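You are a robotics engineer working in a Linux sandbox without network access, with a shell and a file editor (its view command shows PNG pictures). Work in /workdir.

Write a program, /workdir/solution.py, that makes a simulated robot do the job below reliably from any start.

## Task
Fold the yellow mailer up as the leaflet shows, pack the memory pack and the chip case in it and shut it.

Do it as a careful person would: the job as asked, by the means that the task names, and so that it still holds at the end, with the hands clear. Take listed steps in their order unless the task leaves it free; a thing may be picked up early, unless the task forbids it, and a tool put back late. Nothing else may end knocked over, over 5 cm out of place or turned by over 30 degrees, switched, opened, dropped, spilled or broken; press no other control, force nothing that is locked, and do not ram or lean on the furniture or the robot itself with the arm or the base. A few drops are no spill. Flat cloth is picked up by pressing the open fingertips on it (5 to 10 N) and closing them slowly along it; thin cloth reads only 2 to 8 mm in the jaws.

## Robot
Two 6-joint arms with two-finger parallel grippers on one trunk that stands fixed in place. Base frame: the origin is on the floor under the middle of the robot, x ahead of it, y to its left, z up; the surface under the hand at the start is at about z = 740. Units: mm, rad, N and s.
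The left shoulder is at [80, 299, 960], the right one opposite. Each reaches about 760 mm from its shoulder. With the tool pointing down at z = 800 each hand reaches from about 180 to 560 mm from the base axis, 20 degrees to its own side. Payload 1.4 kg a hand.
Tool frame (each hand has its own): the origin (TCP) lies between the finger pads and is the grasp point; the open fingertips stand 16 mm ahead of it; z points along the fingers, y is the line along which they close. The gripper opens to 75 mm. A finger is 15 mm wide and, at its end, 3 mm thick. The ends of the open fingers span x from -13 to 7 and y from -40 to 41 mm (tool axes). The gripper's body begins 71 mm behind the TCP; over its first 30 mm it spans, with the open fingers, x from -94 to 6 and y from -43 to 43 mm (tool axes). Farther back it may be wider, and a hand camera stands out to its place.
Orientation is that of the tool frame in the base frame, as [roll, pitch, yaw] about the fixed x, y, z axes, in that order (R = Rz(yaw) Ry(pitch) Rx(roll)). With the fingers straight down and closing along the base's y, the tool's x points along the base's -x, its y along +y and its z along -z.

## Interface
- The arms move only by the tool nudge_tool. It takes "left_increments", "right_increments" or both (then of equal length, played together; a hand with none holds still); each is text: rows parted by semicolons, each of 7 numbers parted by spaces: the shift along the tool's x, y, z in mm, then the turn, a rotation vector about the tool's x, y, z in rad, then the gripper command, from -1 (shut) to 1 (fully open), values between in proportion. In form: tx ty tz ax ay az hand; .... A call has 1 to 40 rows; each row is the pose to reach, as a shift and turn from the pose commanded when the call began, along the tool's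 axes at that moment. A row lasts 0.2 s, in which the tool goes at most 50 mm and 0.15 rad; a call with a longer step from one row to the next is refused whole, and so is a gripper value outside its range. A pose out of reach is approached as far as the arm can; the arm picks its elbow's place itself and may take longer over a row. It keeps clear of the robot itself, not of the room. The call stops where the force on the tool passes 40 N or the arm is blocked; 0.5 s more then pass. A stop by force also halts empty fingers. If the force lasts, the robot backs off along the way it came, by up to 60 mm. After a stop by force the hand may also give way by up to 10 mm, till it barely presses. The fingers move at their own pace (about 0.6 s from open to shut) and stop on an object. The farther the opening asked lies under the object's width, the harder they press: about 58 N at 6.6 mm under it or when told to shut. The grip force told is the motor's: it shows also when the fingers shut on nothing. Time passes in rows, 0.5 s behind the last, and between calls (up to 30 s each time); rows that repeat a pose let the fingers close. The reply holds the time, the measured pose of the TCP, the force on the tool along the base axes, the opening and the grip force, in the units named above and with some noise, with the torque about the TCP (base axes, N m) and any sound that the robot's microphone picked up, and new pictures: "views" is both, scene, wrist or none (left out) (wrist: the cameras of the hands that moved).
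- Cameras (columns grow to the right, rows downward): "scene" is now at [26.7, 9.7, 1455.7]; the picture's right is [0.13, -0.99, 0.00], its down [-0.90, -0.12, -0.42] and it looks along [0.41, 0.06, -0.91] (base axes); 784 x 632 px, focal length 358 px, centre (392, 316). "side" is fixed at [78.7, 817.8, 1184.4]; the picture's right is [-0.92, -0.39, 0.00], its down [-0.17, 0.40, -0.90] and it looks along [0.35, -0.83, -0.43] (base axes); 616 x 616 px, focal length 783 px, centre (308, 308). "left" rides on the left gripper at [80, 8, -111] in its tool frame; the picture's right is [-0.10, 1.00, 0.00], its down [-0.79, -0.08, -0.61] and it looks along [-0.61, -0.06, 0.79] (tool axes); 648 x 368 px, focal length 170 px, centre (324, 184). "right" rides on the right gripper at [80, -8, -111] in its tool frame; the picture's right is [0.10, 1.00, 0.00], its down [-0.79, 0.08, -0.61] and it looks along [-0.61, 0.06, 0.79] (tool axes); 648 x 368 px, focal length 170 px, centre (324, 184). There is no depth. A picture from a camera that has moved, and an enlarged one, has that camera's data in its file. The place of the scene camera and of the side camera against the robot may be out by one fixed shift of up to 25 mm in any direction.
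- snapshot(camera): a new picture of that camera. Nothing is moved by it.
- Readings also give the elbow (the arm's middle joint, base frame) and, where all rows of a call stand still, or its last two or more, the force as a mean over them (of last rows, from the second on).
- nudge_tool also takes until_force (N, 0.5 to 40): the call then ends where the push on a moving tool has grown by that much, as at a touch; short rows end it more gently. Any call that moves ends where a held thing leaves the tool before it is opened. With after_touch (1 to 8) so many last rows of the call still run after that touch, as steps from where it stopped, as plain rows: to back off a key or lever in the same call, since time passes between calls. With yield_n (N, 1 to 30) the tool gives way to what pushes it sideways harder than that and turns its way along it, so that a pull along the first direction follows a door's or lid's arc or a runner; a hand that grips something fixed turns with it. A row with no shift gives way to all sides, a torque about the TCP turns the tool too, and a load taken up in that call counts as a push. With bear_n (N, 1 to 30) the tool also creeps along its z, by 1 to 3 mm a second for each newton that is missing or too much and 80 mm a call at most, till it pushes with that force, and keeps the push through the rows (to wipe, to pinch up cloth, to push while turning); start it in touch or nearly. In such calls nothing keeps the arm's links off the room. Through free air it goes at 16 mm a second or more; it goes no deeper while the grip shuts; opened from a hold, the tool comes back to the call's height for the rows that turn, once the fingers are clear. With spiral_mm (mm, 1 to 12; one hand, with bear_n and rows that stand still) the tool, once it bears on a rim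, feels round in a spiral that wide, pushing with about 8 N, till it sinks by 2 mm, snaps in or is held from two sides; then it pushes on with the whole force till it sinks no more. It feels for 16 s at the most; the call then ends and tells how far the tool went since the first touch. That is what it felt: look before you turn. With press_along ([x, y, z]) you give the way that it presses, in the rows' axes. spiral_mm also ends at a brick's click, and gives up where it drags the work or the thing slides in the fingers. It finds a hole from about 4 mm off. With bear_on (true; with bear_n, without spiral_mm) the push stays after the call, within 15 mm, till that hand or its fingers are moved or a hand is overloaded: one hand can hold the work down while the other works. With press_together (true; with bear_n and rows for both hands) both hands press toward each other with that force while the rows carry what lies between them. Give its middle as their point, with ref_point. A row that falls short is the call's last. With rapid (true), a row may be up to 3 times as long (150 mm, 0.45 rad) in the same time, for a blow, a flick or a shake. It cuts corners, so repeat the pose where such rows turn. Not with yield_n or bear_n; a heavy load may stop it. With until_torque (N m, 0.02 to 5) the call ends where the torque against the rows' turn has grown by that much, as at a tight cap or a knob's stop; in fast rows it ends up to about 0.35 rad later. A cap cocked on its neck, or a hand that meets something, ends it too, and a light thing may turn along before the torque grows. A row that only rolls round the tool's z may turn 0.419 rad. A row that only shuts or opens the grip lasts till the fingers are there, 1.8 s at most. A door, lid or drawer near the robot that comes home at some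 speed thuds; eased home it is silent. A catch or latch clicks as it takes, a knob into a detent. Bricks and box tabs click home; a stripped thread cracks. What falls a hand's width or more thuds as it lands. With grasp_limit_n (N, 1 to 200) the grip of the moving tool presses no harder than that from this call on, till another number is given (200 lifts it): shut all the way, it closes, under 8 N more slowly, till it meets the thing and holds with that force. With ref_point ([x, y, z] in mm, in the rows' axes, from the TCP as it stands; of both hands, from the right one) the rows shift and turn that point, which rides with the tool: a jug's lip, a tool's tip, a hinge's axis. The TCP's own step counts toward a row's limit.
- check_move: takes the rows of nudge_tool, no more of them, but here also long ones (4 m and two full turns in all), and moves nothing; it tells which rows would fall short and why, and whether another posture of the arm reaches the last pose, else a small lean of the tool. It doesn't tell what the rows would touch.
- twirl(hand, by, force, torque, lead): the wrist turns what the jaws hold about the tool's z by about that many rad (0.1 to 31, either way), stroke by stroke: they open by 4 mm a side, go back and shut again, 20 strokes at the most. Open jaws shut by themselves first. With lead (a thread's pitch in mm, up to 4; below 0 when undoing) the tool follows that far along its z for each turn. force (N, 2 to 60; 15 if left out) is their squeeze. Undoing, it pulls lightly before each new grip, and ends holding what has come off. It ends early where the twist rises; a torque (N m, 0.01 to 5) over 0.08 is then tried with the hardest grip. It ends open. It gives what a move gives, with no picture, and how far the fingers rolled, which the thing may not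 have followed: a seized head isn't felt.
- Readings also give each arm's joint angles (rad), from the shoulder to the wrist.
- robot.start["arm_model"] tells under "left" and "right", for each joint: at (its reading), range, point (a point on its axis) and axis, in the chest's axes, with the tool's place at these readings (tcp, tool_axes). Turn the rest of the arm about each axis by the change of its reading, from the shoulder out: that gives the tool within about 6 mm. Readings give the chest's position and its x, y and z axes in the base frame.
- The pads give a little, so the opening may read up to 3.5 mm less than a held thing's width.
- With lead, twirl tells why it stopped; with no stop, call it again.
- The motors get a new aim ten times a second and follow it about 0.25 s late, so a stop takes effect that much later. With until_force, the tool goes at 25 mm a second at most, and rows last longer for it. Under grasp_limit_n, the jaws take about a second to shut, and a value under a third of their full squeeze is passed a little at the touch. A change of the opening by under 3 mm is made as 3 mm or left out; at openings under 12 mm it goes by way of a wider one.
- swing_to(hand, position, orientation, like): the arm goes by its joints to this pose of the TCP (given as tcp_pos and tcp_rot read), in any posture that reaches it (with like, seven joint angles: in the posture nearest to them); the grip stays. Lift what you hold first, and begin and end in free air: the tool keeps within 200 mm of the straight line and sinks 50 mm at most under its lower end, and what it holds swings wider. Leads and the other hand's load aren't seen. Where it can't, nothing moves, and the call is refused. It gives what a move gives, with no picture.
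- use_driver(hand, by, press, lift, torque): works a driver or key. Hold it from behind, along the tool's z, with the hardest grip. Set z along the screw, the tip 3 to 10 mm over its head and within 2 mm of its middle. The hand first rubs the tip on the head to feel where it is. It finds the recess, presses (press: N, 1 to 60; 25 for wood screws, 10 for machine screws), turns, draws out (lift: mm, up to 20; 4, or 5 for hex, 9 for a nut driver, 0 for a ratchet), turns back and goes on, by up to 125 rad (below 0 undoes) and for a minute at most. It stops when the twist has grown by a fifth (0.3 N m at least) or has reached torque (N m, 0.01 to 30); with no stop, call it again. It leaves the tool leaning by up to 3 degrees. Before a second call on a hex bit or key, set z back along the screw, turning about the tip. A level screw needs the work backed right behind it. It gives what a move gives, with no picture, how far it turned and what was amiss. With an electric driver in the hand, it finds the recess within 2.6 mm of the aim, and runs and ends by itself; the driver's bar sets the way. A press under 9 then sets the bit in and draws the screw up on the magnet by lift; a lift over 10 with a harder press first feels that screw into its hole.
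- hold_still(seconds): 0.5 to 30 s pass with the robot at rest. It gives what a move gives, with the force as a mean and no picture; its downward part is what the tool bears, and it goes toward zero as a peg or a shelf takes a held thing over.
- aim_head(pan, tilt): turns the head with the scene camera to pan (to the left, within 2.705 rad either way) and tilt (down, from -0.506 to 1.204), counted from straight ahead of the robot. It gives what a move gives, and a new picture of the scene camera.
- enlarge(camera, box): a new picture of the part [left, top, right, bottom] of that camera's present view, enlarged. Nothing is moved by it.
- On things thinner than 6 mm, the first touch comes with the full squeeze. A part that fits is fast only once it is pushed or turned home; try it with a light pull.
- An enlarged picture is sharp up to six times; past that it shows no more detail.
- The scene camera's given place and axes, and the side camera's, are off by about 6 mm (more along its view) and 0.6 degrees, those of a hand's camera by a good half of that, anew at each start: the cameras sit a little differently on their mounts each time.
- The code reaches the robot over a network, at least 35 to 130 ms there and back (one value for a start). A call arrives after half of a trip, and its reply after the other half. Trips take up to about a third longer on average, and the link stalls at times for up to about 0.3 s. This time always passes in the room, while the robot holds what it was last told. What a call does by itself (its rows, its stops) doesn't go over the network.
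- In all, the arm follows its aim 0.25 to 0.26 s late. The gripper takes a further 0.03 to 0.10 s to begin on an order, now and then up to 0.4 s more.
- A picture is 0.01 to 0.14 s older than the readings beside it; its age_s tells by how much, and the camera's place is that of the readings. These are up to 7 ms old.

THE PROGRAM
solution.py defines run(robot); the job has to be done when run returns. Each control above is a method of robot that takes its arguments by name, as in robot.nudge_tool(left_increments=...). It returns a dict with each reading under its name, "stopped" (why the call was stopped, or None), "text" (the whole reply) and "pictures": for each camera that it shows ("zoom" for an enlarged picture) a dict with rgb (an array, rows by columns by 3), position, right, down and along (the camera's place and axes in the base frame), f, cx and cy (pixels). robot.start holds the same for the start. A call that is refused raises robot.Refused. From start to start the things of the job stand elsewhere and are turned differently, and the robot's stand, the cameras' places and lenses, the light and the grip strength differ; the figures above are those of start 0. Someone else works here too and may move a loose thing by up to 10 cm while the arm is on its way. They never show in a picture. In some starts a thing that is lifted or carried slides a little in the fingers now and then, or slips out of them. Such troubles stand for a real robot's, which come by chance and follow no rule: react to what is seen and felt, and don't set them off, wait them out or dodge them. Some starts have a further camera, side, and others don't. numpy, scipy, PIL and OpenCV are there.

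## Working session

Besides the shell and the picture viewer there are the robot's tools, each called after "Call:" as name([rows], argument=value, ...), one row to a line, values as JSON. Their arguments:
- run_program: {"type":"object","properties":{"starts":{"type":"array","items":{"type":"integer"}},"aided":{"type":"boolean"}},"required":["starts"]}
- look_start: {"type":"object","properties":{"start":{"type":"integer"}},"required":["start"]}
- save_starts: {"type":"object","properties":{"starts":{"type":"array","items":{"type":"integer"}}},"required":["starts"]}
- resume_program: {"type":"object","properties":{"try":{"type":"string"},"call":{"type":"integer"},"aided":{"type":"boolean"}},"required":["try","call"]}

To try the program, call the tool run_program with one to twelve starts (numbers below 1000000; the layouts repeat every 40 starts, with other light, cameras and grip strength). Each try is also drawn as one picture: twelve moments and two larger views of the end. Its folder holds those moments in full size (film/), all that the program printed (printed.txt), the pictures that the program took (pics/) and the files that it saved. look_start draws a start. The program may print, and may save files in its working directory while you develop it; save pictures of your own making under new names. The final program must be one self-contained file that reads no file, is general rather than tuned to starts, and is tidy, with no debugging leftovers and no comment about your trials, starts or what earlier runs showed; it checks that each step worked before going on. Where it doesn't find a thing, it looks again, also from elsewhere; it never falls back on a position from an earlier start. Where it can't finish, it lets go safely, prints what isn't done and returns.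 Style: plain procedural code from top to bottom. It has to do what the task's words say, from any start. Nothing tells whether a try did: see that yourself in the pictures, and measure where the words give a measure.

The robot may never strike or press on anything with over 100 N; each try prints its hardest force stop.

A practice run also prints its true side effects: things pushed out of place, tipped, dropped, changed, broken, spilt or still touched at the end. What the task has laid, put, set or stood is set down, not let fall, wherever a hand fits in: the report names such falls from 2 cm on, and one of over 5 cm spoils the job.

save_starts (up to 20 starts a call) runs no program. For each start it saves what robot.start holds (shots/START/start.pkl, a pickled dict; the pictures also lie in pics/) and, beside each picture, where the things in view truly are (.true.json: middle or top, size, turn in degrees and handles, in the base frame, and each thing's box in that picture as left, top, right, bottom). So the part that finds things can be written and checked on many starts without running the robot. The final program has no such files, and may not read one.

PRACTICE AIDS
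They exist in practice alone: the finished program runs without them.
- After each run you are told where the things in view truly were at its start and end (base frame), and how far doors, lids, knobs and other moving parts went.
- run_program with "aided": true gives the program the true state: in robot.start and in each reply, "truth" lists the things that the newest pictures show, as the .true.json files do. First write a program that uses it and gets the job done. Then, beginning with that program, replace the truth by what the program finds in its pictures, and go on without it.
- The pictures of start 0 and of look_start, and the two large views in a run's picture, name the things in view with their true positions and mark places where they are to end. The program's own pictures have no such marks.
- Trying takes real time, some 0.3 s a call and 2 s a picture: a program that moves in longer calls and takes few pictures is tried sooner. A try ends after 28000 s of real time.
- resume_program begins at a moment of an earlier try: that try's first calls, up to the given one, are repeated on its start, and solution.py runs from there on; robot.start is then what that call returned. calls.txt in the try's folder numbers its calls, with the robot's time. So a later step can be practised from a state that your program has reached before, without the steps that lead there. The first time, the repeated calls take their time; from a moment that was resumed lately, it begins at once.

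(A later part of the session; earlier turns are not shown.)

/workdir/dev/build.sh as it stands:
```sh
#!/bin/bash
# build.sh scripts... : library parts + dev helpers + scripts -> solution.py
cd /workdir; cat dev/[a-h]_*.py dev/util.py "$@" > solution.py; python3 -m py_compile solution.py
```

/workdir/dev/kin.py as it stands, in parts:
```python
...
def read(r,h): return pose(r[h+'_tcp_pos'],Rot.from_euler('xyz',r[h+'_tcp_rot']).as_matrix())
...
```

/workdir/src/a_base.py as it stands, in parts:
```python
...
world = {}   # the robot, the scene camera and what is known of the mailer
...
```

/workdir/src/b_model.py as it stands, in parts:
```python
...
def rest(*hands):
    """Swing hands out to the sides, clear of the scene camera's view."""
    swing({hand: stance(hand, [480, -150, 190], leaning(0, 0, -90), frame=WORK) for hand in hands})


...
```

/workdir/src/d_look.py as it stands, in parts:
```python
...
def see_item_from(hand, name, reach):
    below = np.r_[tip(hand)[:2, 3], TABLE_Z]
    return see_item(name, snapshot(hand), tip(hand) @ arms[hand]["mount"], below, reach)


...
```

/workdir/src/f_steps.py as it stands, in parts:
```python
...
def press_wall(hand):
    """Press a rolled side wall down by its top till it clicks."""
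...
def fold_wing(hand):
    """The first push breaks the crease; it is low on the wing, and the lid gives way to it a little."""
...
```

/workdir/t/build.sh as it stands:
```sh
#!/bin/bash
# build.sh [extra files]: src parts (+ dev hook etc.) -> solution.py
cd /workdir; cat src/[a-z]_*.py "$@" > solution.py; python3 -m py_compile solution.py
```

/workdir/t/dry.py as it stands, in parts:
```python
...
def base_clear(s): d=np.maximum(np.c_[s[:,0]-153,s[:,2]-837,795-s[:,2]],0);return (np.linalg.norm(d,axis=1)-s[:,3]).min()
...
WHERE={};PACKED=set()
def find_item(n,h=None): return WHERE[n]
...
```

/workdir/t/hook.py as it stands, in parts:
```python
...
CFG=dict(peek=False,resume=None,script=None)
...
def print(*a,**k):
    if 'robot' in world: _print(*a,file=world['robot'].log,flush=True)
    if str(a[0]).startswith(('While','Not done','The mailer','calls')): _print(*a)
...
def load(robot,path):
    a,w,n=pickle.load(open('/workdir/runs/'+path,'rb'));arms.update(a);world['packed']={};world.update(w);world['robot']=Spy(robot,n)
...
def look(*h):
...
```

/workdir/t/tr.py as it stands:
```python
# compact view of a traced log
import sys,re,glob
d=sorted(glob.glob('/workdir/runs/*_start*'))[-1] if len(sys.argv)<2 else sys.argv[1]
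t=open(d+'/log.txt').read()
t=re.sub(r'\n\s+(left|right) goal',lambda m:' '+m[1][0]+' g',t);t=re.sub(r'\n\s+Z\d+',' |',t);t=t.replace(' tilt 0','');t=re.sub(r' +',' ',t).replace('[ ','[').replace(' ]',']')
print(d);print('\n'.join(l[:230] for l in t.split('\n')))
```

View /workdir/runs/093_start9/film.png

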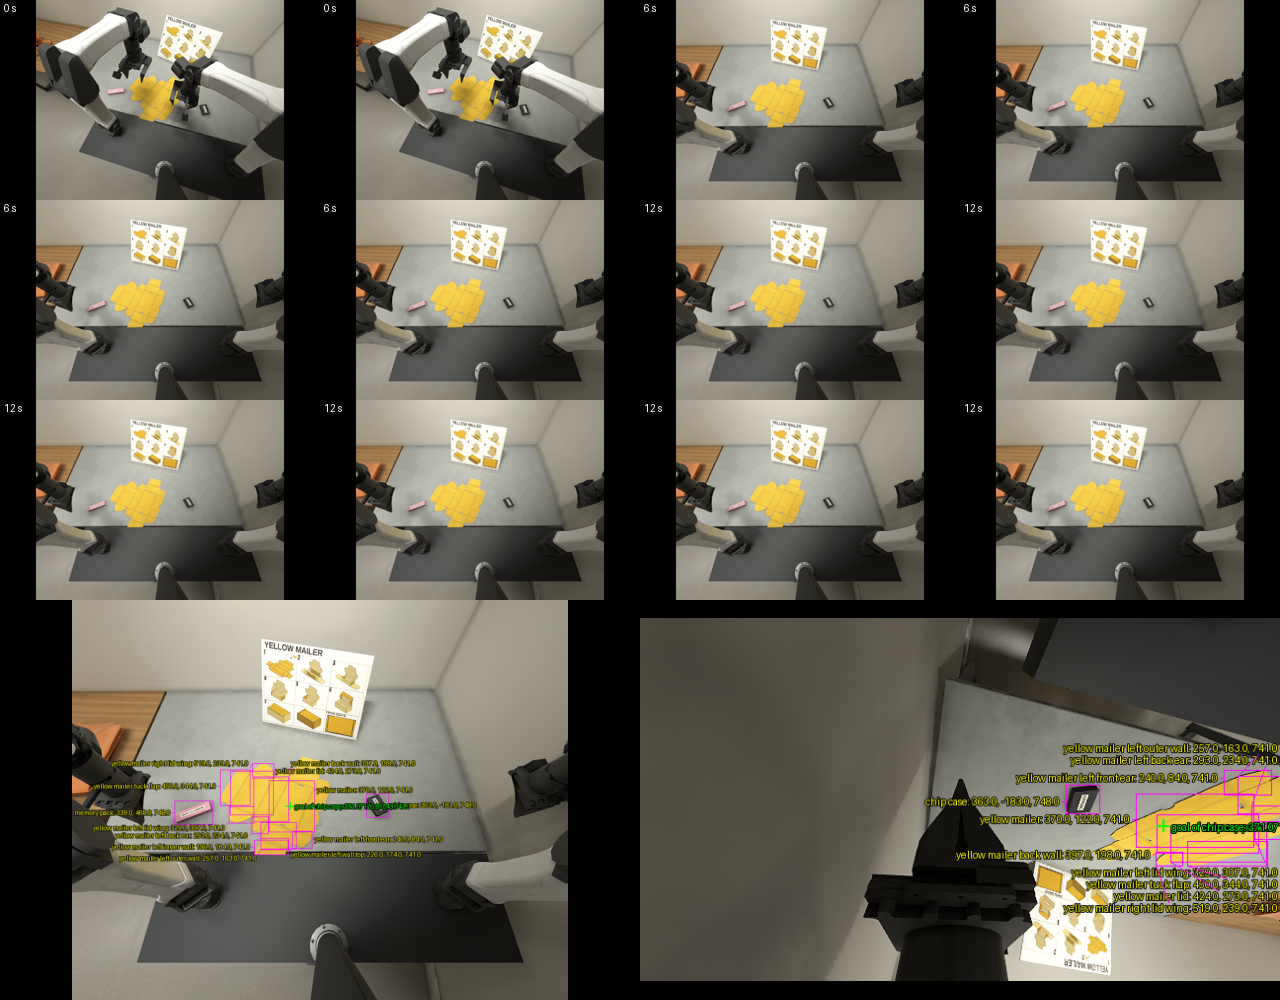

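```bash
cd /workdir && python3 - <<'E'
import cv2,numpy as np
ims=[]
for s in range(40):
    im=cv2.imread(f'shots/{s}/pics/000_scene.png');im=cv2.resize(im,(250,200),interpolation=cv2.INTER_AREA)
    cv2.putText(im,str(s),(4,18),0,0.6,(0,0,255),2);ims.append(im)
cv2.imwrite('/tmp/m.png',np.vstack([np.hstack(ims[i:i+8]) for i in range(0,40,8)]))
E
```

```text
(no output)
```

View /tmp/m.png

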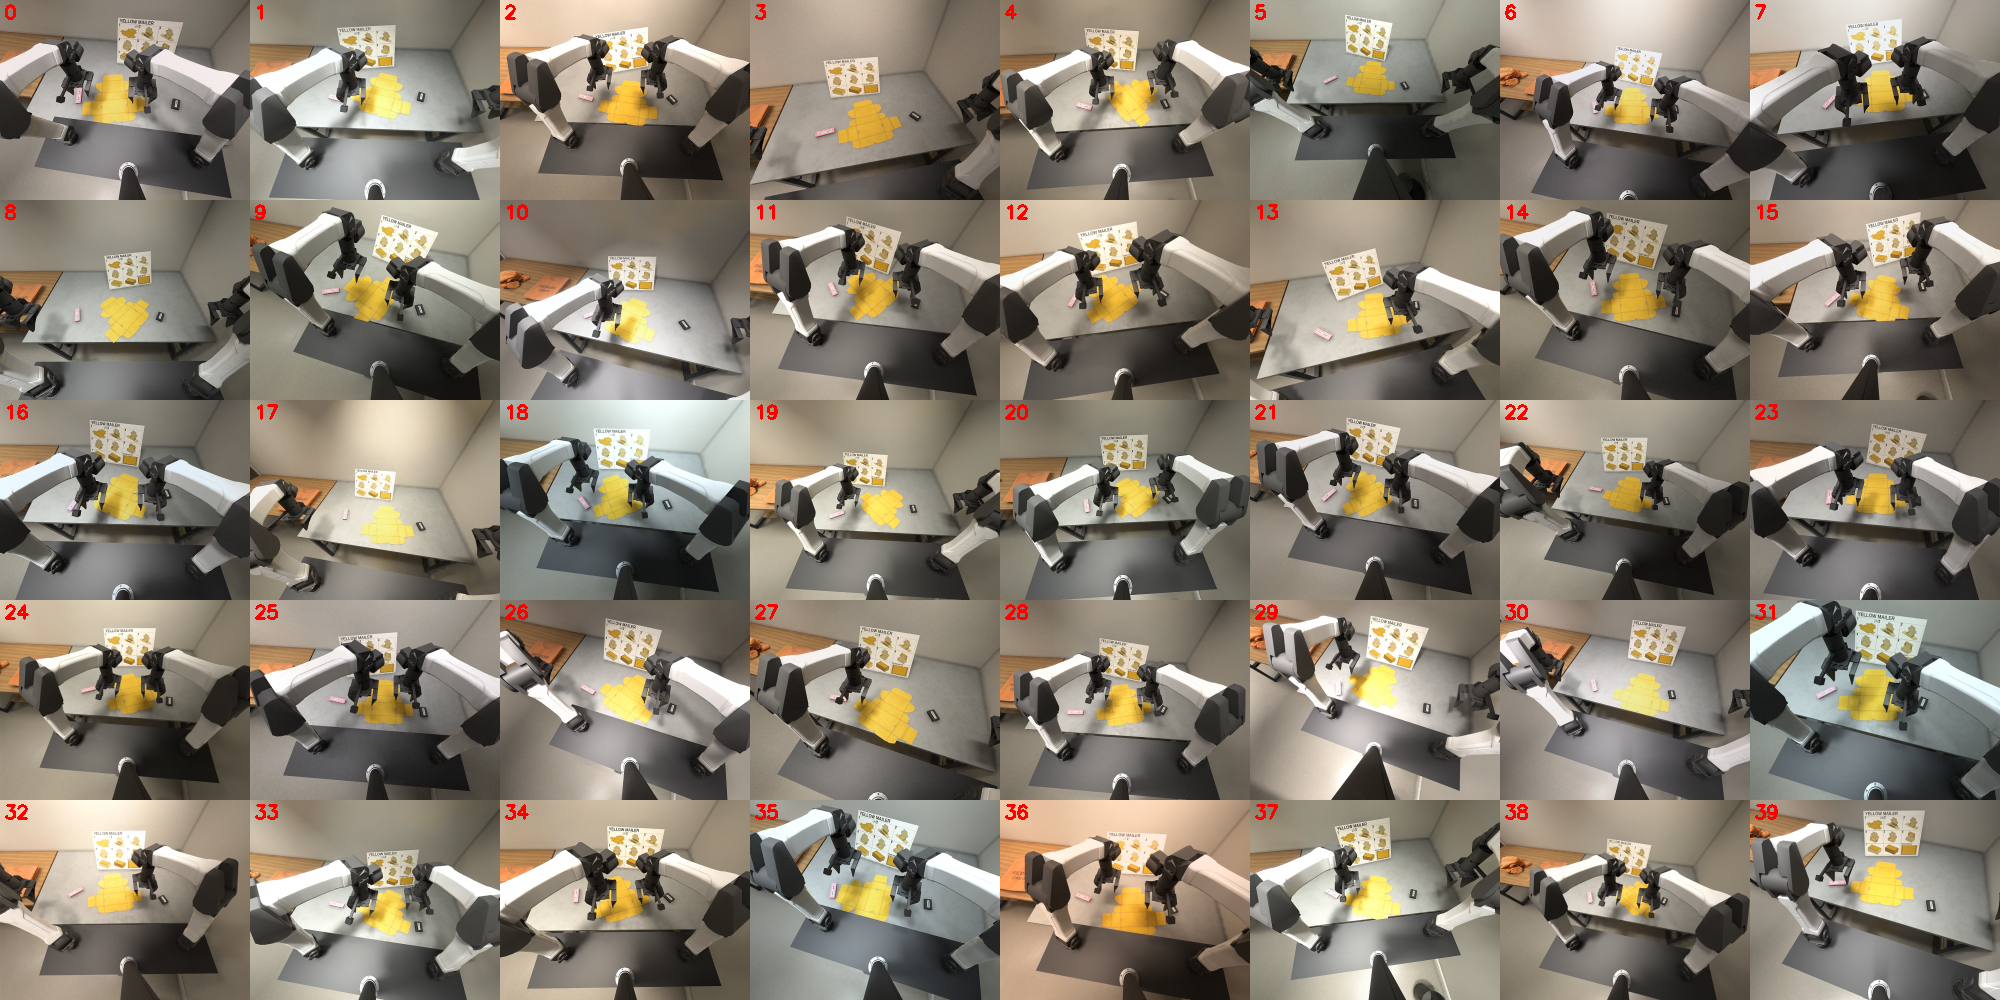

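```bash
cd /workdir && python3 - <<'E'
import cv2,numpy as np,json,pickle
ims=[]
for s in range(40):
    st=pickle.load(open(f'shots/{s}/start.pkl','rb'));p=st['pictures']['scene']
    xs=np.arange(1150,100,-5.);ys=np.arange(-250,-950,-3.5)
    P=np.stack(np.broadcast_arrays(xs[:,None],ys,740.),-1)-np.array(p['position'])
    z=P@np.array(p['along']);u=P@np.array(p['right'])/z*p['f']+p['cx'];v=P@np.array(p['down'])/z*p['f']+p['cy']
    im=cv2.remap(p['rgb'][...,::-1].copy(),u.astype('f'),v.astype('f'),cv2.INTER_LINEAR)
    im=cv2.normalize(im,None,0,400,cv2.NORM_MINMAX)
    for y in(-500,-600,-700): im[::6,int((-250-y)/3.5)]=(0,0,255)
    cv2.putText(im,str(s),(4,18),0,0.6,(0,0,255),2);ims.append(im)
cv2.imwrite('/tmp/m.png',np.vstack([np.hstack(ims[i:i+10]) for i in range(0,40,10)]))
E
```

```text
(no output)
```

View /tmp/m.png

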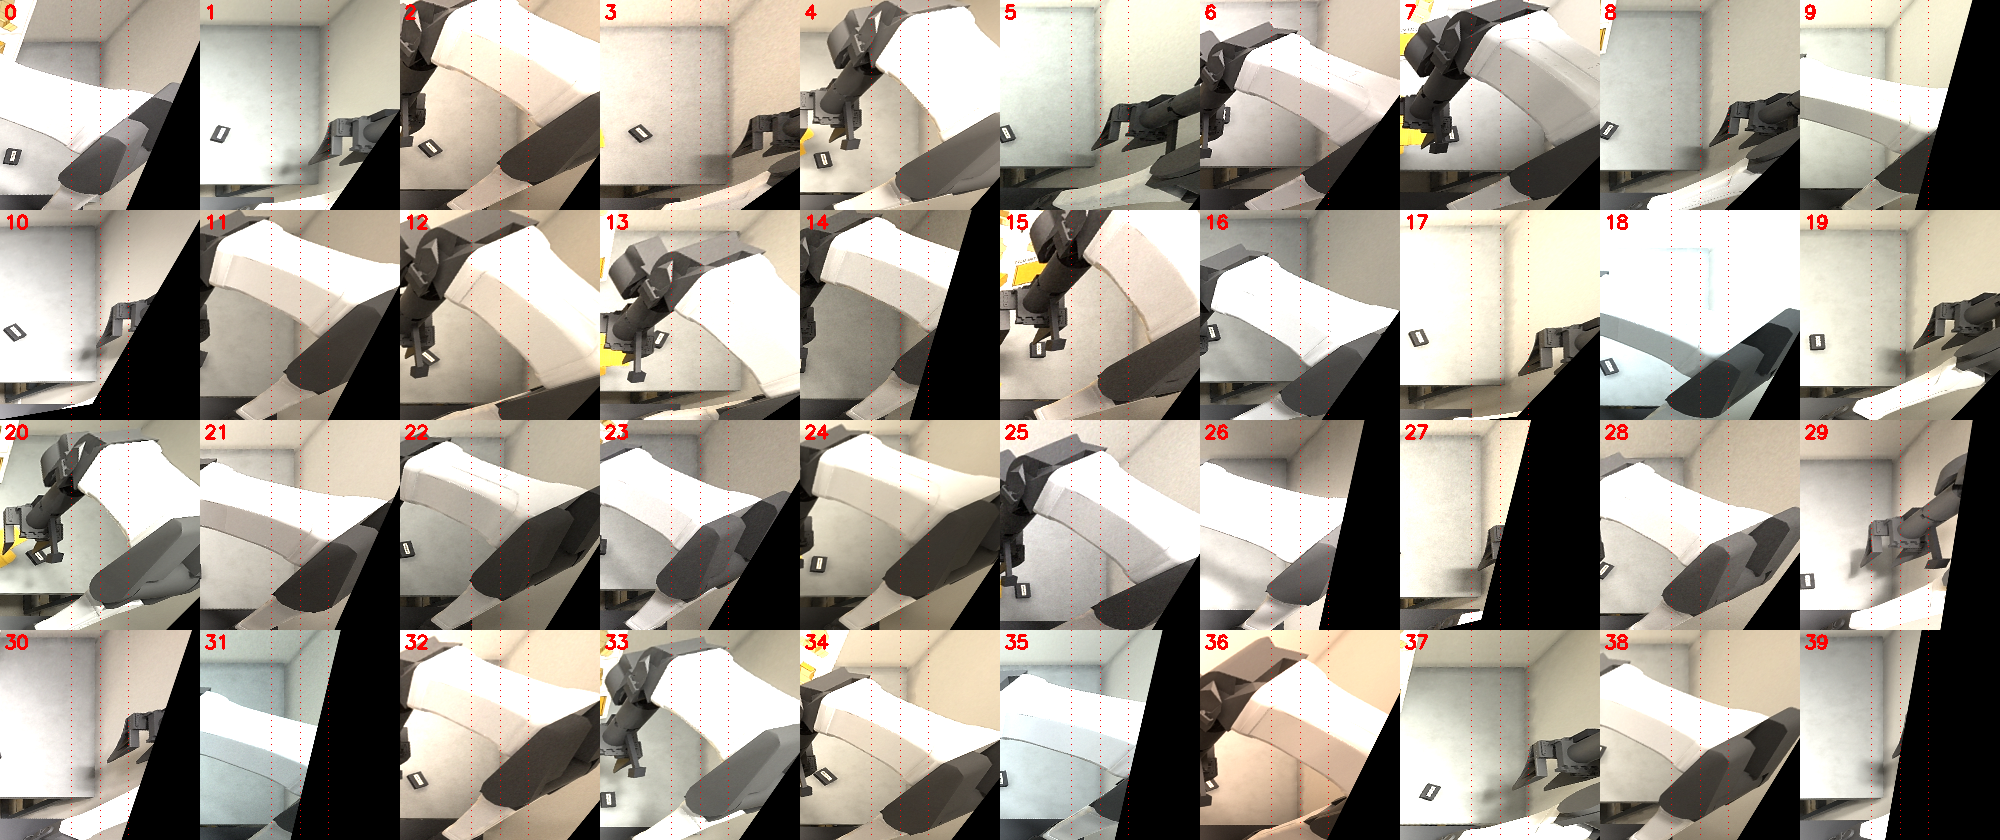

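```bash
cd /workdir; cat t/dry.py
```

```text
# dry run of the whole job on the true layouts: reach, arm-arm, base and box clearances
import glob,inspect,json,pickle,sys
for f in sorted(glob.glob('/workdir/src/[a-z]_*.py')): exec(compile(open(f).read(),f.split('/')[-1],'exec'))
np.set_printoptions(precision=1,suppress=True,linewidth=200)
def hand_pts(hand,gapmm):
    s=1 if hand=='left' else -1;S=[]
    for sg in(1,-1):
        for z,x0,th in[(-1.5,-4,3),(-8,-10,3.5),(-16,-19,4.5),(-26,-28,5.5),(-36,-37,8),(-46,-47,12),(-56,-58,15),(-66,-88,18),(-75,-88,19)]:
            for x in np.linspace(x0,5.5-th/2,max(2,int((5-x0)/8)+1)): S.append((x,sg*(gapmm/2+th/2),z,th/2))
    for x in np.linspace(-78,-4,5):
        for y in(-33,-11,11,33): S.append((x,y,-97,12))
    S+=[(-44,0,-125,30),(-44,0,-150,30),(-85,0,-125,14),(88,8*s,-137,18)]+[(x,5*s,-145,7) for x in(0,20,40,60)]
    return np.array(S,float)
def spheres(hand,q,g):
    a=arms[hand];T=np.eye(4);P=[];A=[]
    for ax,pt,an in zip(a['axes'],a['points'],q-a['at']):
        P.append(carry(T,pt));A.append(T[:3,:3]@ax);T=T@about(pt,ax,an)
    T=T@a['tcp']@TIP
    h=hand_pts(hand,g);S=[(*p,r) for p,r in zip(carry(T,h[:,:3]),h[:,3])]
    W=P[4]-A[4]*((P[4]-P[3])@A[4]);o=unit(P[4]-W)
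    S+=[(*(W+o*55),33),(*(W+o*68),28),(*W,32),(*(W+T[:3,2]*30),30),(*P[3],38),(*((P[3]+W)/2),33)]
    S+=[(*(P[3]+(P[2]-P[3])*t+[0,0,35*t]),36) for t in np.linspace(.15,1,7)]
    return np.array(S)
def clr(a,b): return (np.linalg.norm(a[:,None,:3]-b[None,:,:3],axis=2)-a[:,None,3]-b[None,:,3]).min()
def base_clear(s): d=np.maximum(np.c_[s[:,0]-153,s[:,2]-837,795-s[:,2]],0);return (np.linalg.norm(d,axis=1)-s[:,3]).min()
def box_clear(S,folds):
    P=carry(inverse(world['box']),S[:,:3]);out={}
    for name,M in panel_poses(folds).items():
        p=carry(inverse(M),P);poly=np.array(PANELS[name][3],np.float32);near=np.abs(p[:,2])-S[:,3]<14
        if near.any():
            d=np.array([max(0,-cv2.pointPolygonTest(poly,(float(a),float(b)),True)) for a,b in p[near,:2]]);out[name]=(np.hypot(d,p[near,2])-S[near,3]-1.4).min()
    out['table']=(S[:,2]-740-S[:,3]).min();return out
TIME=[0];OPT=dict(box=True,all=False)
def play(paths,repeats=1,**o):
    count=max(len(p) for p in paths.values());worst=[999,999,9,9];near={};st=[x.function for x in inspect.stack()[:9]]
    f=[x for x in inspect.stack() if x.function not in('play','move','pin','swing','grip','go','follow','rest','approach','leave','pin_flap')][0]
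    free=OPT['all'] or any(k in st for k in('swing','leave','approach'))
    for i in range(count):
        for h,p in paths.items():
            a=arms[h];q,push,jw=p[min(i,len(p)-1)];T,J=joint_chain(a,q+a['offsets'])
            a.update(goal=q,q=q,push=push,jaws=jw,gap=max(jw,GAP[0]),command=q+J.T@np.r_[push[:3],push[3:]+np.cross(T[:3,:3]@TIP[:3,3],push[:3])]/STIFFNESS)
            a['Sc']=spheres(h,a['command'],jw);a['S']=spheres(h,q,jw);c=a['command']
            worst[1]=min(worst[1],base_clear(a['Sc']));worst[2]=min(worst[2],c[2]);worst[3]=min(worst[3],*(c-a['range'][:,0]),*(a['range'][:,1]-c))
            if OPT['box'] and free and('swing' in st or OPT['all'] or('leave' in st and i>=count/2)or('approach' in st and i<count/2)):
                for k,d in box_clear(a['S'],world['folds']).items():
                    if d<(12 if 'swing' in st else 4): near[k]=int(min(near.get(k,99),d))
        if all('S' in a for a in arms.values()): worst[0]=min(worst[0],clr(arms['left']['Sc'],arms['right']['Sc']),clr(arms['left']['S'],arms['right']['S'])+8)
    tag='%s:%d %s %s'%(f.function,f.lineno,'/'.join(x for x in st if x in('swing','leave','approach','rest')),'+'.join(h[0] for h in paths))
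    if worst[0]<42 or worst[1]<22 or worst[2]<.5 or worst[3]<.06: print('  !',tag,'clr %d base %d j3 %.2f lim %.2f'%tuple(worst))
    if near: print('  near',tag,near)
    TIME[0]+=(count+repeats)*.2+.7
GAP=[2.5]
def _no(*a,**k): pass
look=settle=centre_world=fit_arm=_no
def sight_blank(h): arms[h]['sightings'].append(0)
def wait(s): TIME[0]+=s
def check_hold(n): pass
class Fake: Refused=Trouble
def after(fn,**k):
    "set folds once fn's work is over (when it starts to leave)"
    f=globals()[fn]
    def w(*a):
        global leave
        _l=leave
        def l(*b):
            for n,v in k.items():
                n=n.replace('_',' ')
                for m in([n] if n in PANELS else [h+' '+n for h in(a[:1] or HANDS)]): world['folds'][m]=v
            _l(*b)
        leave=l
        try: f(*a)
        finally: leave=_l
    globals()[fn]=w
after('start_walls',front=49,back=40);after('overfold_back',back=84);after('overfold_front',front=82);after('fold_front_ear',front_ear=89);after('fold_back_ear',back_ear=89)
after('square_walls',front=87,back=87);after('roll_wall',outer=90,top=90,inner=90,front=89,back=89);after('fold_wing',wing=90);after('fold_tuck',tuck=40,lid=3);after('shut_lid',lid=90,tuck=90)
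_lf=lift_flaps
def lift_flaps():
    _lf()
    for h in HANDS: world['folds'].update({h+' outer':6,h+' top':9})
_drag=drag
def drag(target,spots):
    global drag_spots
    _d=drag_spots;G=[]
    def d(goal,s): r=_d(goal,s);G.append((goal,r));return r
    drag_spots=d
    try: _drag(target,spots)
    finally: drag_spots=_d
    world['box']=G[-1][0];print('  drag ->',world['box'][:2,3],'%.0f'%yaw_of(world['box']),[s[:2] for s in G[-1][1].values()],'xmax %d'%carry(world['box'],BLANK_POINTS)[:,0].max())
WHERE={};PACKED=set()
def find_item(n,h=None): return WHERE[n]
_sd=set_down
def set_down(n,T):
    _sd(n,T)
    if abs(T[1,3])<100: PACKED.add(n)
    else: WHERE[n]=flat_pose(410,round(T[1,3]/10)*10,180,0);print('  parked',n,T[:2,3])
def is_packed(n): return n in PACKED
def layout(s):
    sys.path.insert(0,'/workdir/dev');import vis0
    T={}
    for f in glob.glob(f'/workdir/shots/{s}/pics/*.true.json'):
        for t in json.load(open(f))['things']: T[t['name']]=t
    r=Fake();r.start=pickle.load(open(f'/workdir/shots/{s}/start.pkl','rb'));set_up_arms(r);PACKED.clear();TIME[0]=0
    world.update(box=vis0.truepose(list(T.values())),camera=np.eye(4),folds=dict.fromkeys(PANELS,0))
    for n in ITEMS: WHERE[n]=flat_pose(*T[n]['centre'][:2],T[n]['yaw'],0)
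find_blank=_no
def withdraw(): raise SystemExit('withdraw')
if __name__=='__main__': exec(sys.argv[1])
```

```bash
cd /workdir && python3 - <<'E'
s=open('t/dry.py').read()
s=s.replace("worst=[999,999,9,9];near={}","worst=[999,999,9,9];ymin=0;near={}")
s=s.replace("            worst[1]=min(worst[1],base_clear(a['Sc']))","            ymin=min(ymin,(a['S'][:,1]-a['S'][:,3]).min())\n            worst[1]=min(worst[1],base_clear(a['Sc']))")
s=s.replace("    if near: print('  near',tag,near)","    if near: print('  near',tag,near)\n    if ymin<OPT['wall']: print('  wall',tag,int(ymin))")
s=s.replace("OPT=dict(box=True,all=False)","OPT=dict(box=True,all=False,wall=-470)")
s=s.replace("_lf=lift_flaps","_pw=press_wall\ndef press_wall(h): _pw(h);world['clicks']+=1\n_lf=lift_flaps")
open('t/dry.py','w').write(s)
E
time python3 t/dry.py "OPT.update(box=False,wall=-400);layout(9);rest(*HANDS);print(spheres('right',arms['right']['q'],0)[-13:]);
for y in (480,420,400,380,360,340):
  for x in (230,260,300):
    T=stance('right',[y,x-380,190],leaning(0,0,-90),frame=WORK).pose;q=joints_for(arms['right'],T);S=spheres('right',q,75);print(y,x,int((S[:,1]-S[:,3]).min()),q)
"
```

```text
  wall <module>:1 swing/rest l+r -551
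[[ 316.7 -515.4 1113.7   33. ]
 [ 326.7 -523.7 1113.7   28. ]
 [ 274.6 -480.  1113.7   32. ]
 [ 274.6 -480.  1083.7   30. ]
 [ 274.6 -480.  1187.7   38. ]
 [ 274.6 -480.  1150.7   33. ]
 [ 245.9 -456.  1198.3   36. ]
 [ 218.8 -433.2 1208.4   36. ]
 [ 191.7 -410.5 1218.4   36. ]
 [ 164.6 -387.8 1228.5   36. ]
 [ 137.5 -365.1 1238.5   36. ]
 [ 110.4 -342.3 1248.6   36. ]
 [  83.2 -319.6 1258.6   36. ]]
480 230 -551 [-0.7  0.   1.9  1.2  1.6 -0.7]
480 260 -548 [-0.6  0.1  1.8  1.2  1.6 -0.6]
480 300 -544 [-0.6  0.3  1.7  1.2  1.6 -0.6]
420 230 -481 [-0.5 -0.1  2.   1.2  1.6 -0.5]
420 260 -477 [-0.5  0.   1.9  1.2  1.6 -0.5]
420 300 -476 [-0.4  0.1  1.8  1.2  1.6 -0.4]
400 230 -456 [-0.4 -0.1  2.1  1.2  1.6 -0.4]
400 260 -456 [-0.4 -0.   2.   1.2  1.6 -0.4]
400 300 -456 [-0.3  0.1  1.8  1.2  1.6 -0.3]
380 230 -436 [-0.4 -0.2  2.1  1.2  1.6 -0.4]
380 260 -436 [-0.3 -0.   2.   1.2  1.6 -0.3]
380 300 -436 [-0.3  0.1  1.9  1.2  1.6 -0.3]
360 230 -416 [-0.3 -0.2  2.1  1.2  1.6 -0.3]
360 260 -416 [-0.2 -0.1  2.   1.2  1.6 -0.2]
360 300 -416 [-0.2  0.1  1.9  1.2  1.6 -0.2]
340 230 -396 [-0.2 -0.2  2.1  1.2  1.6 -0.2]
340 260 -396 [-0.2 -0.1  2.   1.2  1.6 -0.2]
340 300 -396 [-0.1  0.1  1.9  1.2  1.6 -0.1]
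real	0m0.923s
user	0m0.934s
sys	0m0.111s
```

```bash
cd /workdir && sed -i 's/stance(hand, \[480, -150, 190\]/stance(hand, [385, -150, 190]/' src/b_model.py && python3 t/dry.py "
for s in range(40):
  layout(s);print(s,world['box'][:2,3].astype(int),int(yaw_of(world['box'])),[(*T[:2,3].astype(int).tolist(),int(yaw_of(T))) for T in WHERE.values()],[in_the_way(n,T) for n,T in WHERE.items()])
"
```

```text
0 [307 136] -78 [(353, 393, -169), (372, -271, -11)] [np.False_, np.True_]
1 [451 -25] -104 [(460, 288, -105), (495, -321, -20)] [np.True_, np.False_]
2 [308  11] -96 [(394, 338, 75), (396, -326, 35)] [np.False_, np.False_]
3 [456 -36] -83 [(476, 263, 97), (499, -374, 36)] [np.True_, np.False_]
4 [398 -59] -146 [(374, 265, 71), (356, -342, 12)] [np.True_, np.False_]
5 [485  36] -97 [(525, 397, 123), (456, -262, 20)] [np.False_, np.True_]
6 [474  44] -85 [(464, 347, 24), (543, -303, -2)] [np.False_, np.False_]
7 [ 479 -105] -92 [(490, 266, -39), (469, -394, 9)] [np.True_, np.False_]
8 [482 -48] -40 [(510, 353, 14), (490, -289, -29)] [np.False_, np.True_]
9 [370 122] -19 [(339, 468, 114), (363, -183, 24)] [np.False_, np.True_]
10 [460 134] -104 [(483, 416, 131), (545, -285, 33)] [np.False_, np.True_]
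11 [406  34] -40 [(431, 364, 36), (380, -243, -17)] [np.False_, np.True_]
12 [406   9] -60 [(459, 304, -25), (418, -345, 40)] [np.True_, np.False_]
13 [ 432 -126] -94 [(420, 244, 52), (498, -434, -22)] [np.True_, np.False_]
14 [348  56] -69 [(398, 359, 29), (363, -221, -4)] [np.False_, np.True_]
15 [303 -55] -108 [(362, 272, -43), (440, -395, 1)] [np.True_, np.False_]
16 [467  71] -113 [(440, 361, 160), (532, -294, 12)] [np.False_, np.True_]
17 [456 -45] -84 [(561, 355, 13), (529, -325, 18)] [np.False_, np.False_]
18 [376  72] -60 [(333, 352, -134), (390, -273, 21)] [np.False_, np.True_]
19 [460  -5] -135 [(377, 345, 116), (467, -308, 4)] [np.False_, np.False_]
20 [ 488 -157] -56 [(450, 270, 14), (481, -391, 29)] [np.True_, np.False_]
21 [374 101] -52 [(344, 418, -29), (378, -225, 2)] [np.False_, np.True_]
22 [442  57] -94 [(493, 360, -93), (474, -277, 13)] [np.False_, np.True_]
23 [489  23] -87 [(475, 361, -170), (508, -269, -2)] [np.False_, np.True_]
24 [408 -35] -70 [(465, 350, 112), (400, -305, -8)] [np.False_, np.False_]
25 [338 -37] -88 [(383, 314, 81), (333, -324, 4)] [np.True_, np.False_]
26 [327 150] -109 [(334, 447, 77), (373, -185, -8)] [np.False_, np.True_]
27 [357  89] -107 [(404, 425, -83), (474, -203, 35)] [np.False_, np.True_]
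28 [391  19] -76 [(348, 392, -86), (412, -278, -31)] [np.False_, np.True_]
29 [355 157] -106 [(277, 406, 26), (331, -278, 4)] [np.False_, np.True_]
30 [411  12] -90 [(436, 406, -146), (517, -214, 14)] [np.False_, np.True_]
31 [379 115] -76 [(376, 422, -43), (448, -167, -14)] [np.False_, np.True_]
32 [400  94] -82 [(462, 417, 127), (384, -287, 24)] [np.False_, np.True_]
33 [363 -30] -108 [(406, 349, -95), (316, -295, 4)] [np.False_, np.False_]
34 [385  20] -72 [(459, 361, -173), (434, -336, 37)] [np.False_, np.False_]
35 [319 119] 1 [(313, 421, -164), (383, -229, 6)] [np.True_, np.True_]
36 [276   6] -79 [(386, 400, 76), (394, -257, 26)] [np.False_, np.True_]
37 [311  -4] -109 [(439, 298, 52), (354, -337, -24)] [np.True_, np.False_]
38 [509  20] -126 [(450, 403, 26), (537, -248, -22)] [np.False_, np.True_]
39 [493 147] -81 [(452, 458, 111), (470, -182, 14)] [np.False_, np.True_]
```

```bash
cd /workdir && time python3 t/dry.py "OPT.update(wall=-450);layout(9);get_ready();fold_tray();fill_and_shut();print(TIME)"
```

```text
Traceback (most recent call last):
  File "/workdir/t/dry.py", line 111, in <module>
    if __name__=='__main__': exec(sys.argv[1])
                             ~~~~^^^^^^^^^^^^^
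  File "<string>", line 1, in <module>
  File "g_run.py", line 67, in get_ready
    def l(*b):
        ^^^^^^
  File "g_run.py", line 34, in attempt
    def play(paths,repeats=1,**o):
                ^^^^^^
  File "g_run.py", line 67, in <lambda>
    def l(*b):
    
  File "f_steps.py", line 431, in park
  File "f_steps.py", line 379, in pick_up
  File "d_look.py", line 179, in see_item_from
  File "c_vision.py", line 20, in snapshot
    W=P[4]-A[4]*((P[4]-P[3])@A[4]);o=unit(P[4]-W)
           ~~~~^^~~~~~~~~~~~~~~~~~
AttributeError: 'Fake' object has no attribute 'snapshot'

real	0m1.475s
user	0m1.494s
sys	0m0.180s
```

```bash
cd /workdir && python3 - <<'E'
s=open('t/dry.py').read()
s=s.replace("def find_item(n,h=None): return WHERE[n]","def find_item(n,h=None): return WHERE[n]\ndef see_item_from(h,n,r): return WHERE[n]")
open('t/dry.py','w').write(s)
E
time python3 t/dry.py "OPT.update(wall=-450);layout(9);get_ready();fold_tray();fill_and_shut();print(TIME)"
```

```text
  parked chip case [ 400. -370.]
  drag -> [386.   0.] -48 [(-50, 185), (55, -80)] xmax 620
  ! roll_wall:325  l clr 41 base 35 j3 2.24 lim 0.82
  wall roll_wall:323 swing/approach r -454
  ! roll_wall:325  r clr 41 base 35 j3 2.24 lim 0.82
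  wall fold_wing:477 swing/approach r -457
[721.4999999999994]
real	0m17.465s
user	0m16.166s
sys	0m1.488s
```

```bash
cd /workdir && cat > /tmp/c.py <<'E'
def _s():
    fold_wing('right');look('lid','right wing')
CFG.update(resume='093_start6/ck_323.pkl',script=_s,trace=['fold_wing'],split=['fold_wing'],zoom=((60,30,90),90))
E
t/build.sh t/hook.py /tmp/c.py
```

```text
(no output)
```

Call:
resume_program(try="093_start6", call=323, aided=true)

```text
start 6: the program ran to its end; ended at 837 s after 58 calls; force stops 0; side effects: none; picture: runs/094_start6/film.png
truly, at the start (base frame, mm): yellow mailer middle [474.0, 45.0, 741.0], turned -85.0 degrees; memory pack middle [464.0, 347.0, 748.0], turned 24.0 degrees; yellow mailer inside top [478.0, 45.0, 743.0], turned -85.0 degrees; chip case middle [543.0, -303.0, 748.0], turned -2.0 degrees; yellow mailer left front ear middle [386.0, 148.0, 741.0], turned to -0.0 degrees (shut 90.0, open 0.0); yellow mailer left wall top middle [462.0, 198.0, 741.0], turned to -0.0 degrees (shut 90.0, open 0.0); yellow mailer left outer wall middle [464.0, 165.0, 741.0], turned to -0.0 degrees (shut 90.0, open 0.0); yellow mailer right front ear middle [403.0, -71.0, 741.0], turned to -0.0 degrees (shut 90.0, open 0.0); yellow mailer left inner wall middle [459.0, 230.0, 741.0], turned to -0.0 degrees (shut 90.0, open 0.0); yellow mailer front wall middle [394.0, 38.0, 741.0], turned to 0.0 degrees (shut 90.0, open 0.0); yellow mailer right wall top middle [486.0, -108.0, 741.0], turned to -0.0 degrees (shut 90.0, open 0.0); yellow mailer right outer wall middle [484.0, -75.0, 741.0], turned to -0.0 degrees (shut 90.0, open 0.0); yellow mailer right inner wall middle [489.0, -140.0, 741.0], turned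 to -0.0 degrees (shut 90.0, open 0.0); yellow mailer left back ear middle [545.0, 161.0, 741.0], turned to 0.0 degrees (shut 90.0, open 0.0); yellow mailer back wall middle [555.0, 51.0, 741.0], turned to -0.0 degrees (shut 90.0, open 0.0); yellow mailer right back ear middle [562.0, -58.0, 741.0], turned to 0.0 degrees (shut 90.0, open 0.0)
truly, at the end (base frame, mm): yellow mailer middle [374.0, 11.0, 741.0], turned -90.0 degrees; memory pack middle [382.0, 8.0, 751.0], turned -89.0 degrees; yellow mailer inside top [378.0, 11.0, 743.0], turned -90.0 degrees; chip case middle [380.0, 13.0, 767.0], turned 0.0 degrees; yellow mailer left lid wing middle [423.0, 113.0, 851.0], turned to -1.1 degrees (shut 90.0, open 0.0); yellow mailer left wall top middle [374.0, 99.0, 800.0], turned to 93.7 degrees (shut 90.0, open 0.0); yellow mailer left front ear middle [345.0, 99.0, 770.0], turned to 89.4 degrees (shut 90.0, open 0.0); yellow mailer right lid wing middle [418.0, -89.0, 850.0], turned to 16.9 degrees (shut 90.0, open 0.0); yellow mailer left outer wall middle [374.0, 102.0, 771.0], turned to 89.5 degrees (shut 90.0, open 0.0); yellow mailer right wall top middle [375.0, -76.0, 800.0], turned to 92.5 degrees (shut 90.0, open 0.0); yellow mailer left inner wall middle [374.0, 95.0, 771.0], turned to 85.6 degrees (shut 90.0, open 0.0); yellow mailer right front ear middle [346.0, -77.0, 770.0], turned to 89.4 degrees (shut 90.0, open 0.0); yellow mailer right outer wall middle [375.0, -80.0, 771.0], turned to 89.5 degrees (shut 90.0, open 0.0); yellow mailer left back ear middle [402.0, 99.0, 769.0], turned to 89.5 degrees (shut 90.0, open 0.0); yellow mailer right inner wall middle [375.0, -73.0, 772.0], turned to 86.8 degrees (shut 90.0, open 0.0); yellow mailer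 right back ear middle [403.0, -76.0, 769.0], turned to 89.5 degrees (shut 90.0, open 0.0)
truly, parts that move: yellow mailer left front ear turns from 90 (shut) to 0 (open) degrees: -0 at the start, -20.7 to 158.8 on the way, 89.4 at the end; yellow mailer left wall top turns from 90 (shut) to 0 (open) degrees: -0 at the start, -0 to 94.1 on the way, 93.7 at the end; yellow mailer left outer wall turns from 90 (shut) to 0 (open) degrees: -0 at the start, -0.1 to 90.5 on the way, 89.5 at the end; yellow mailer right front ear turns from 90 (shut) to 0 (open) degrees: -0 at the start, -20.7 to 153.9 on the way, 89.4 at the end; yellow mailer left inner wall turns from 90 (shut) to 0 (open) degrees: -0 at the start, -0 to 108.5 on the way, 85.6 at the end; yellow mailer front wall turns from 90 (shut) to 0 (open) degrees: 0 at the start, -4.2 to 145.9 on the way, 89.7 at the end; yellow mailer right wall top turns from 90 (shut) to 0 (open) degrees: -0 at the start, -0.2 to 92.8 on the way, 92.5 at the end; yellow mailer right outer wall turns from 90 (shut) to 0 (open) degrees: -0 at the start, -0.1 to 90.4 on the way, 89.5 at the end
calls 381 clock 836.4 clicks 2
```

```bash
cd /workdir && python3 t/tr.py
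```

```text
/workdir/runs/094_start6
T324 hold_front:948 l g [-172. -54. 116.1] is [-173.1 -54.4 115.6] F [-0.4 6.1 -0.5] gap 36.3
T325 hold_front:948 l g [-57. -54. 76.1] is [-57.6 -55.8 74.2] F [-4.4 -4.5 0.2] gap 36.3
T326 hold_front:949 l g [-57. -54. 76.1] is [-57.2 -51.3 76.6] F [2.7 6. -2.1] gap 36.3
T327 hold_front:949 l g [-57. -54. 76.1] is [-56.5 -54.7 75.6] F [-3. -4.5 0.7] gap 36.3
T328 hold_front:949 l g [-57. -54. 76.1] is [-58.6 -54.2 75.8] F [-3.3 -5.2 1.1] gap 36.3
T329 hold_front:949 l g [-57. -54. 76.1] is [-55.8 -55. 76.] F [0.1 1.8 3.1] gap 36.3
T330 hold_front:950 l g [-30. -53. 44.] is [-29.4 -55. 42.2] F [-4.3 -3.1 2.1] gap 36.3
T331 hold_front:951 l g [-30. -53. 44.] is [-27.6 -53.6 42.9] F [-4. -3.2 2.4] gap 2.3
T332 hold_front:955 l g [-30. -53. 44.] is [-26.8 -52.2 43.5] F [4.2 2.7 -3.3] gap 2.3
T333 fold_wing:1344 l g [-30. -53. 44.] is [-28.5 -53.9 42.5] F [5.6 4. 0.5] gap 2.3 | [2.1 -1.3] -0.0 tilt 1 lfe=89 lbe=89 lt=94 li=86 rbe=89 rt=92 ri=87
T335 fold_wing:1345 r g [218.2 36. 111.] is [220.8 38.1 111.4] F [-1.6 -5.9 0.7] gap 0.0 | [1.9 -1.4] 0.2 tilt 1 lfe=89 lbe=89 lt=94 li=86 rbe=89 rt=92 ri=87
T337 fold_wing:1345 r g [118.2 66. 101.] is [117.2 61.6 98.3] F [0.7 -0. 2.8] gap 0.0 | [1.7 -1.9] 0.0 tilt 1 lfe=89 lbe=89 lt=94 li=86 rbe=89 rt=92 ri=87
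T339 fold_wing:1347 r g [118.2 56. 101.] is [119.1 54.6 99.] F [1.3 7.7 -1.6] gap 0.0 | [1.5 -2.1] -0.2 tilt 1 lfe=89 lbe=89 lt=94 li=86 rbe=89 rt=92 ri=87
T341 fold_wing:1347 r g [118.4 46.8 101.] is [119.3 35.9 96.6] F [1.5 7.6 -1.2] gap 0.0 | [1.9 -2.7] -0.7 tilt 2 ba=91 lfe=89 lbe=90 lt=94 li=86 rbe=90 rw=10 rt=92 ri=87
T343 fold_wing:1347 r g [117.9 38.8 101.] is [117.5 18.1 94.6] F [1. 9.4 -2.2] gap 0.0 | [2.7 -5.1] -2.0 tilt 3 fr=91 ba=91 lfe=90 lbe=90 lt=94 li=86 rbe=90 rw=22 rt=92 ri=87
T345 fold_wing:1347 r g [115. 31.3 101.] is [114.9 13.1 94.2] F [3.3 10.1 -2.4] gap 0.0 | [2.7 -5.3] -2.0 tilt 4 fr=91 ba=91 lfe=90 lbe=90 lt=94 li=86 rbe=90 rw=32 rt=92 ri=87
T347 fold_wing:1347 r g [109.6 24.9 101.] is [109.2 13.8 97.7] F [3.4 7.7 -1.] gap 0.0 | [2.7 -5.3] -2.0 tilt 4 fr=91 ba=91 lfe=90 lbe=90 lt=94 li=86 rbe=90 rw=38 rt=92 ri=87
T349 fold_wing:1347 r g [102.2 20.2 104.] is [103.9 19.2 102.2] F [3.2 8.5 -1.5] gap 0.0 | [2.1 -5.6] -1.8 tilt 4 fr=91 ba=91 lfe=90 lbe=90 lt=94 li=86 rbe=90 rw=36 rt=92 ri=87
T351 fold_wing:1347 r g [93.2 15.4 107.] is [95.7 23.3 108.4] F [3.7 9.9 -1.5] gap 0.0 | [1.6 -5.6] -1.8 tilt 4 fr=91 ba=91 li=6 lfe=90 lbe=90 lt=94 li=86 rbe=90 rw=29 rt=92 ri=87
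T353 fold_wing:1347 r g [83.2 13. 110.] is [83.9 26.5 115.1] F [2.1 7.1 -1.6] gap 0.0 | [1.1 -5.8] -1.7 tilt 4 fr=91 ba=91 li=9 lfe=90 lbe=90 lt=94 li=86 rbe=90 rw=18 rt=92 ri=87
T355 fold_wing:1347 r g [73. 13.3 110.] is [72.5 29.8 119.4] F [2.2 8.5 0.1] gap 0.0 | [0.8 -6.1] -1.6 tilt 4 fr=91 ba=91 li=8 lfe=90 lbe=90 lt=94 li=86 rbe=90 rw=20 rt=92 ri=87
T357 fold_wing:1347 r g [63.2 16.2 110.] is [70.1 35.2 118.7] F [5.6 7.8 -0.7] gap 0.0 | [-2.2 -4.6] -0.6 tilt 3 fr=91 ba=91 li=8 lfe=90 lbe=90 lt=94 li=86 rbe=90 rw=27 rt=92 ri=87
T359 fold_wing:1347 r g [54.5 21.6 110.] is [67.8 42.9 117.4] F [5.4 8.5 -0.3] gap 0.0 | [-7. -3.1] 1.1 tilt 2 fr=91 ba=91 li=8 lfe=90 lbe=90 lt=94 li=86 rbe=90 rw=31 rt=92 ri=87
T361 fold_wing:1347 r g [47.4 29. 110.] is [66.5 54.1 116.3] F [9.1 2.6 4.9] gap 0.0 | [-9.8 -1.9] 2.0 ba=91 li=6 lfe=89 lbe=90 lt=94 li=86 rbe=90 rw=33 rt=92 ri=87
T364 fold_wing:1349 r g [54.5 21.6 110.] is [65.7 41.4 115.1] F [2.1 4.1 -3.3] gap 0.0 | [-10. -2.4] 1.8 tilt 1 fr=91 ba=91 li=11 lfe=90 lbe=90 lt=94 li=86 rbe=90 rw=33 rt=92 ri=87
T366 fold_wing:1349 r g [66.3 15. 110.] is [68.1 35. 118.3] F [1.3 -4.3 0.7] gap 0.0 | [-9.3 -3.4] 1.1 tilt 2 fr=91 ba=91 li=10 lfe=90 lbe=90 lt=94 li=86 rbe=90 rw=25 rt=92 ri=87
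T368 fold_wing:1349 r g [79.8 12.8 110.] is [80. 31.7 118.2] F [-1. -4.5 1.] gap 0.0 | [-9. -3.9] 0.9 tilt 2 fr=91 ba=91 li=10 lfe=90 lbe=90 lt=94 li=86 rbe=90 rw=19 rt=92 ri=87
T370 fold_wing:1349 r g [89.9 14.3 108.] is [89.2 30.3 115.3] F [-0.9 -3.8 -0.3] gap 0.0 | [-8.6 -4.4] 0.4 tilt 2 fr=91 ba=91 li=8 lfe=90 lbe=90 lt=94 li=86 rbe=90 rw=22 rt=92 ri=87
T372 fold_wing:1350 r g [169.9 14.3 118.] is [171.2 15.1 117.5] F [-1.9 -4. -0.7] gap 0.0 | [-8.4 -4.4] 0.4 tilt 1 ba=91 lfe=89 lbe=90 lt=94 li=86 rbe=90 rw=17 rt=92 ri=87
T374 fold_wing:1350 r g [385. -150. 190.] is [384.6 -150.5 192.3] F [0. 5.3 0.7] gap 0.0 | [-8.4 -4.4] 0.4 ba=91 lfe=89 lbe=90 lt=94 li=86 rbe=90 rw=17 rt=92 ri=87
T376 let_go_front:960 l g [-30. -53. 44.] is [-36.2 -57.5 43.3] F [0.4 0.2 -2.3] gap 2.3
T377 let_go_front:961 l g [-30. -53. 44.] is [-36. -57.5 43.4] F [0.7 1.5 -2.3] gap 26.4
T378 let_go_front:962 l g [-57. -54. 76.1] is [-56.7 -52.2 76.7] F [4.2 3.3 -1.4] gap 26.4
T379 let_go_front:963 l g [-172. -54. 116.1] is [-171.7 -54. 116.9] F [2. -0.9 -3.5] gap 26.4
T380 let_go_front:963 l g [-385. -150. 190.] is [-383.7 -150.9 191.3] F [1.7 0.2 -4.8] gap 0.0
L381 836s [pack the chip case] [376.8 8.5] -89.3 moved [-8.5 -3.2] 0.7 fr=89 ba=90 li=3 lfe=92 lbe=94 lo=90 lt=82 li=97 rfe=89 rbe=92 rw=20 ro=90 rt=87 ri=93 
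calls 381 clock 836.4 clicks 2
```

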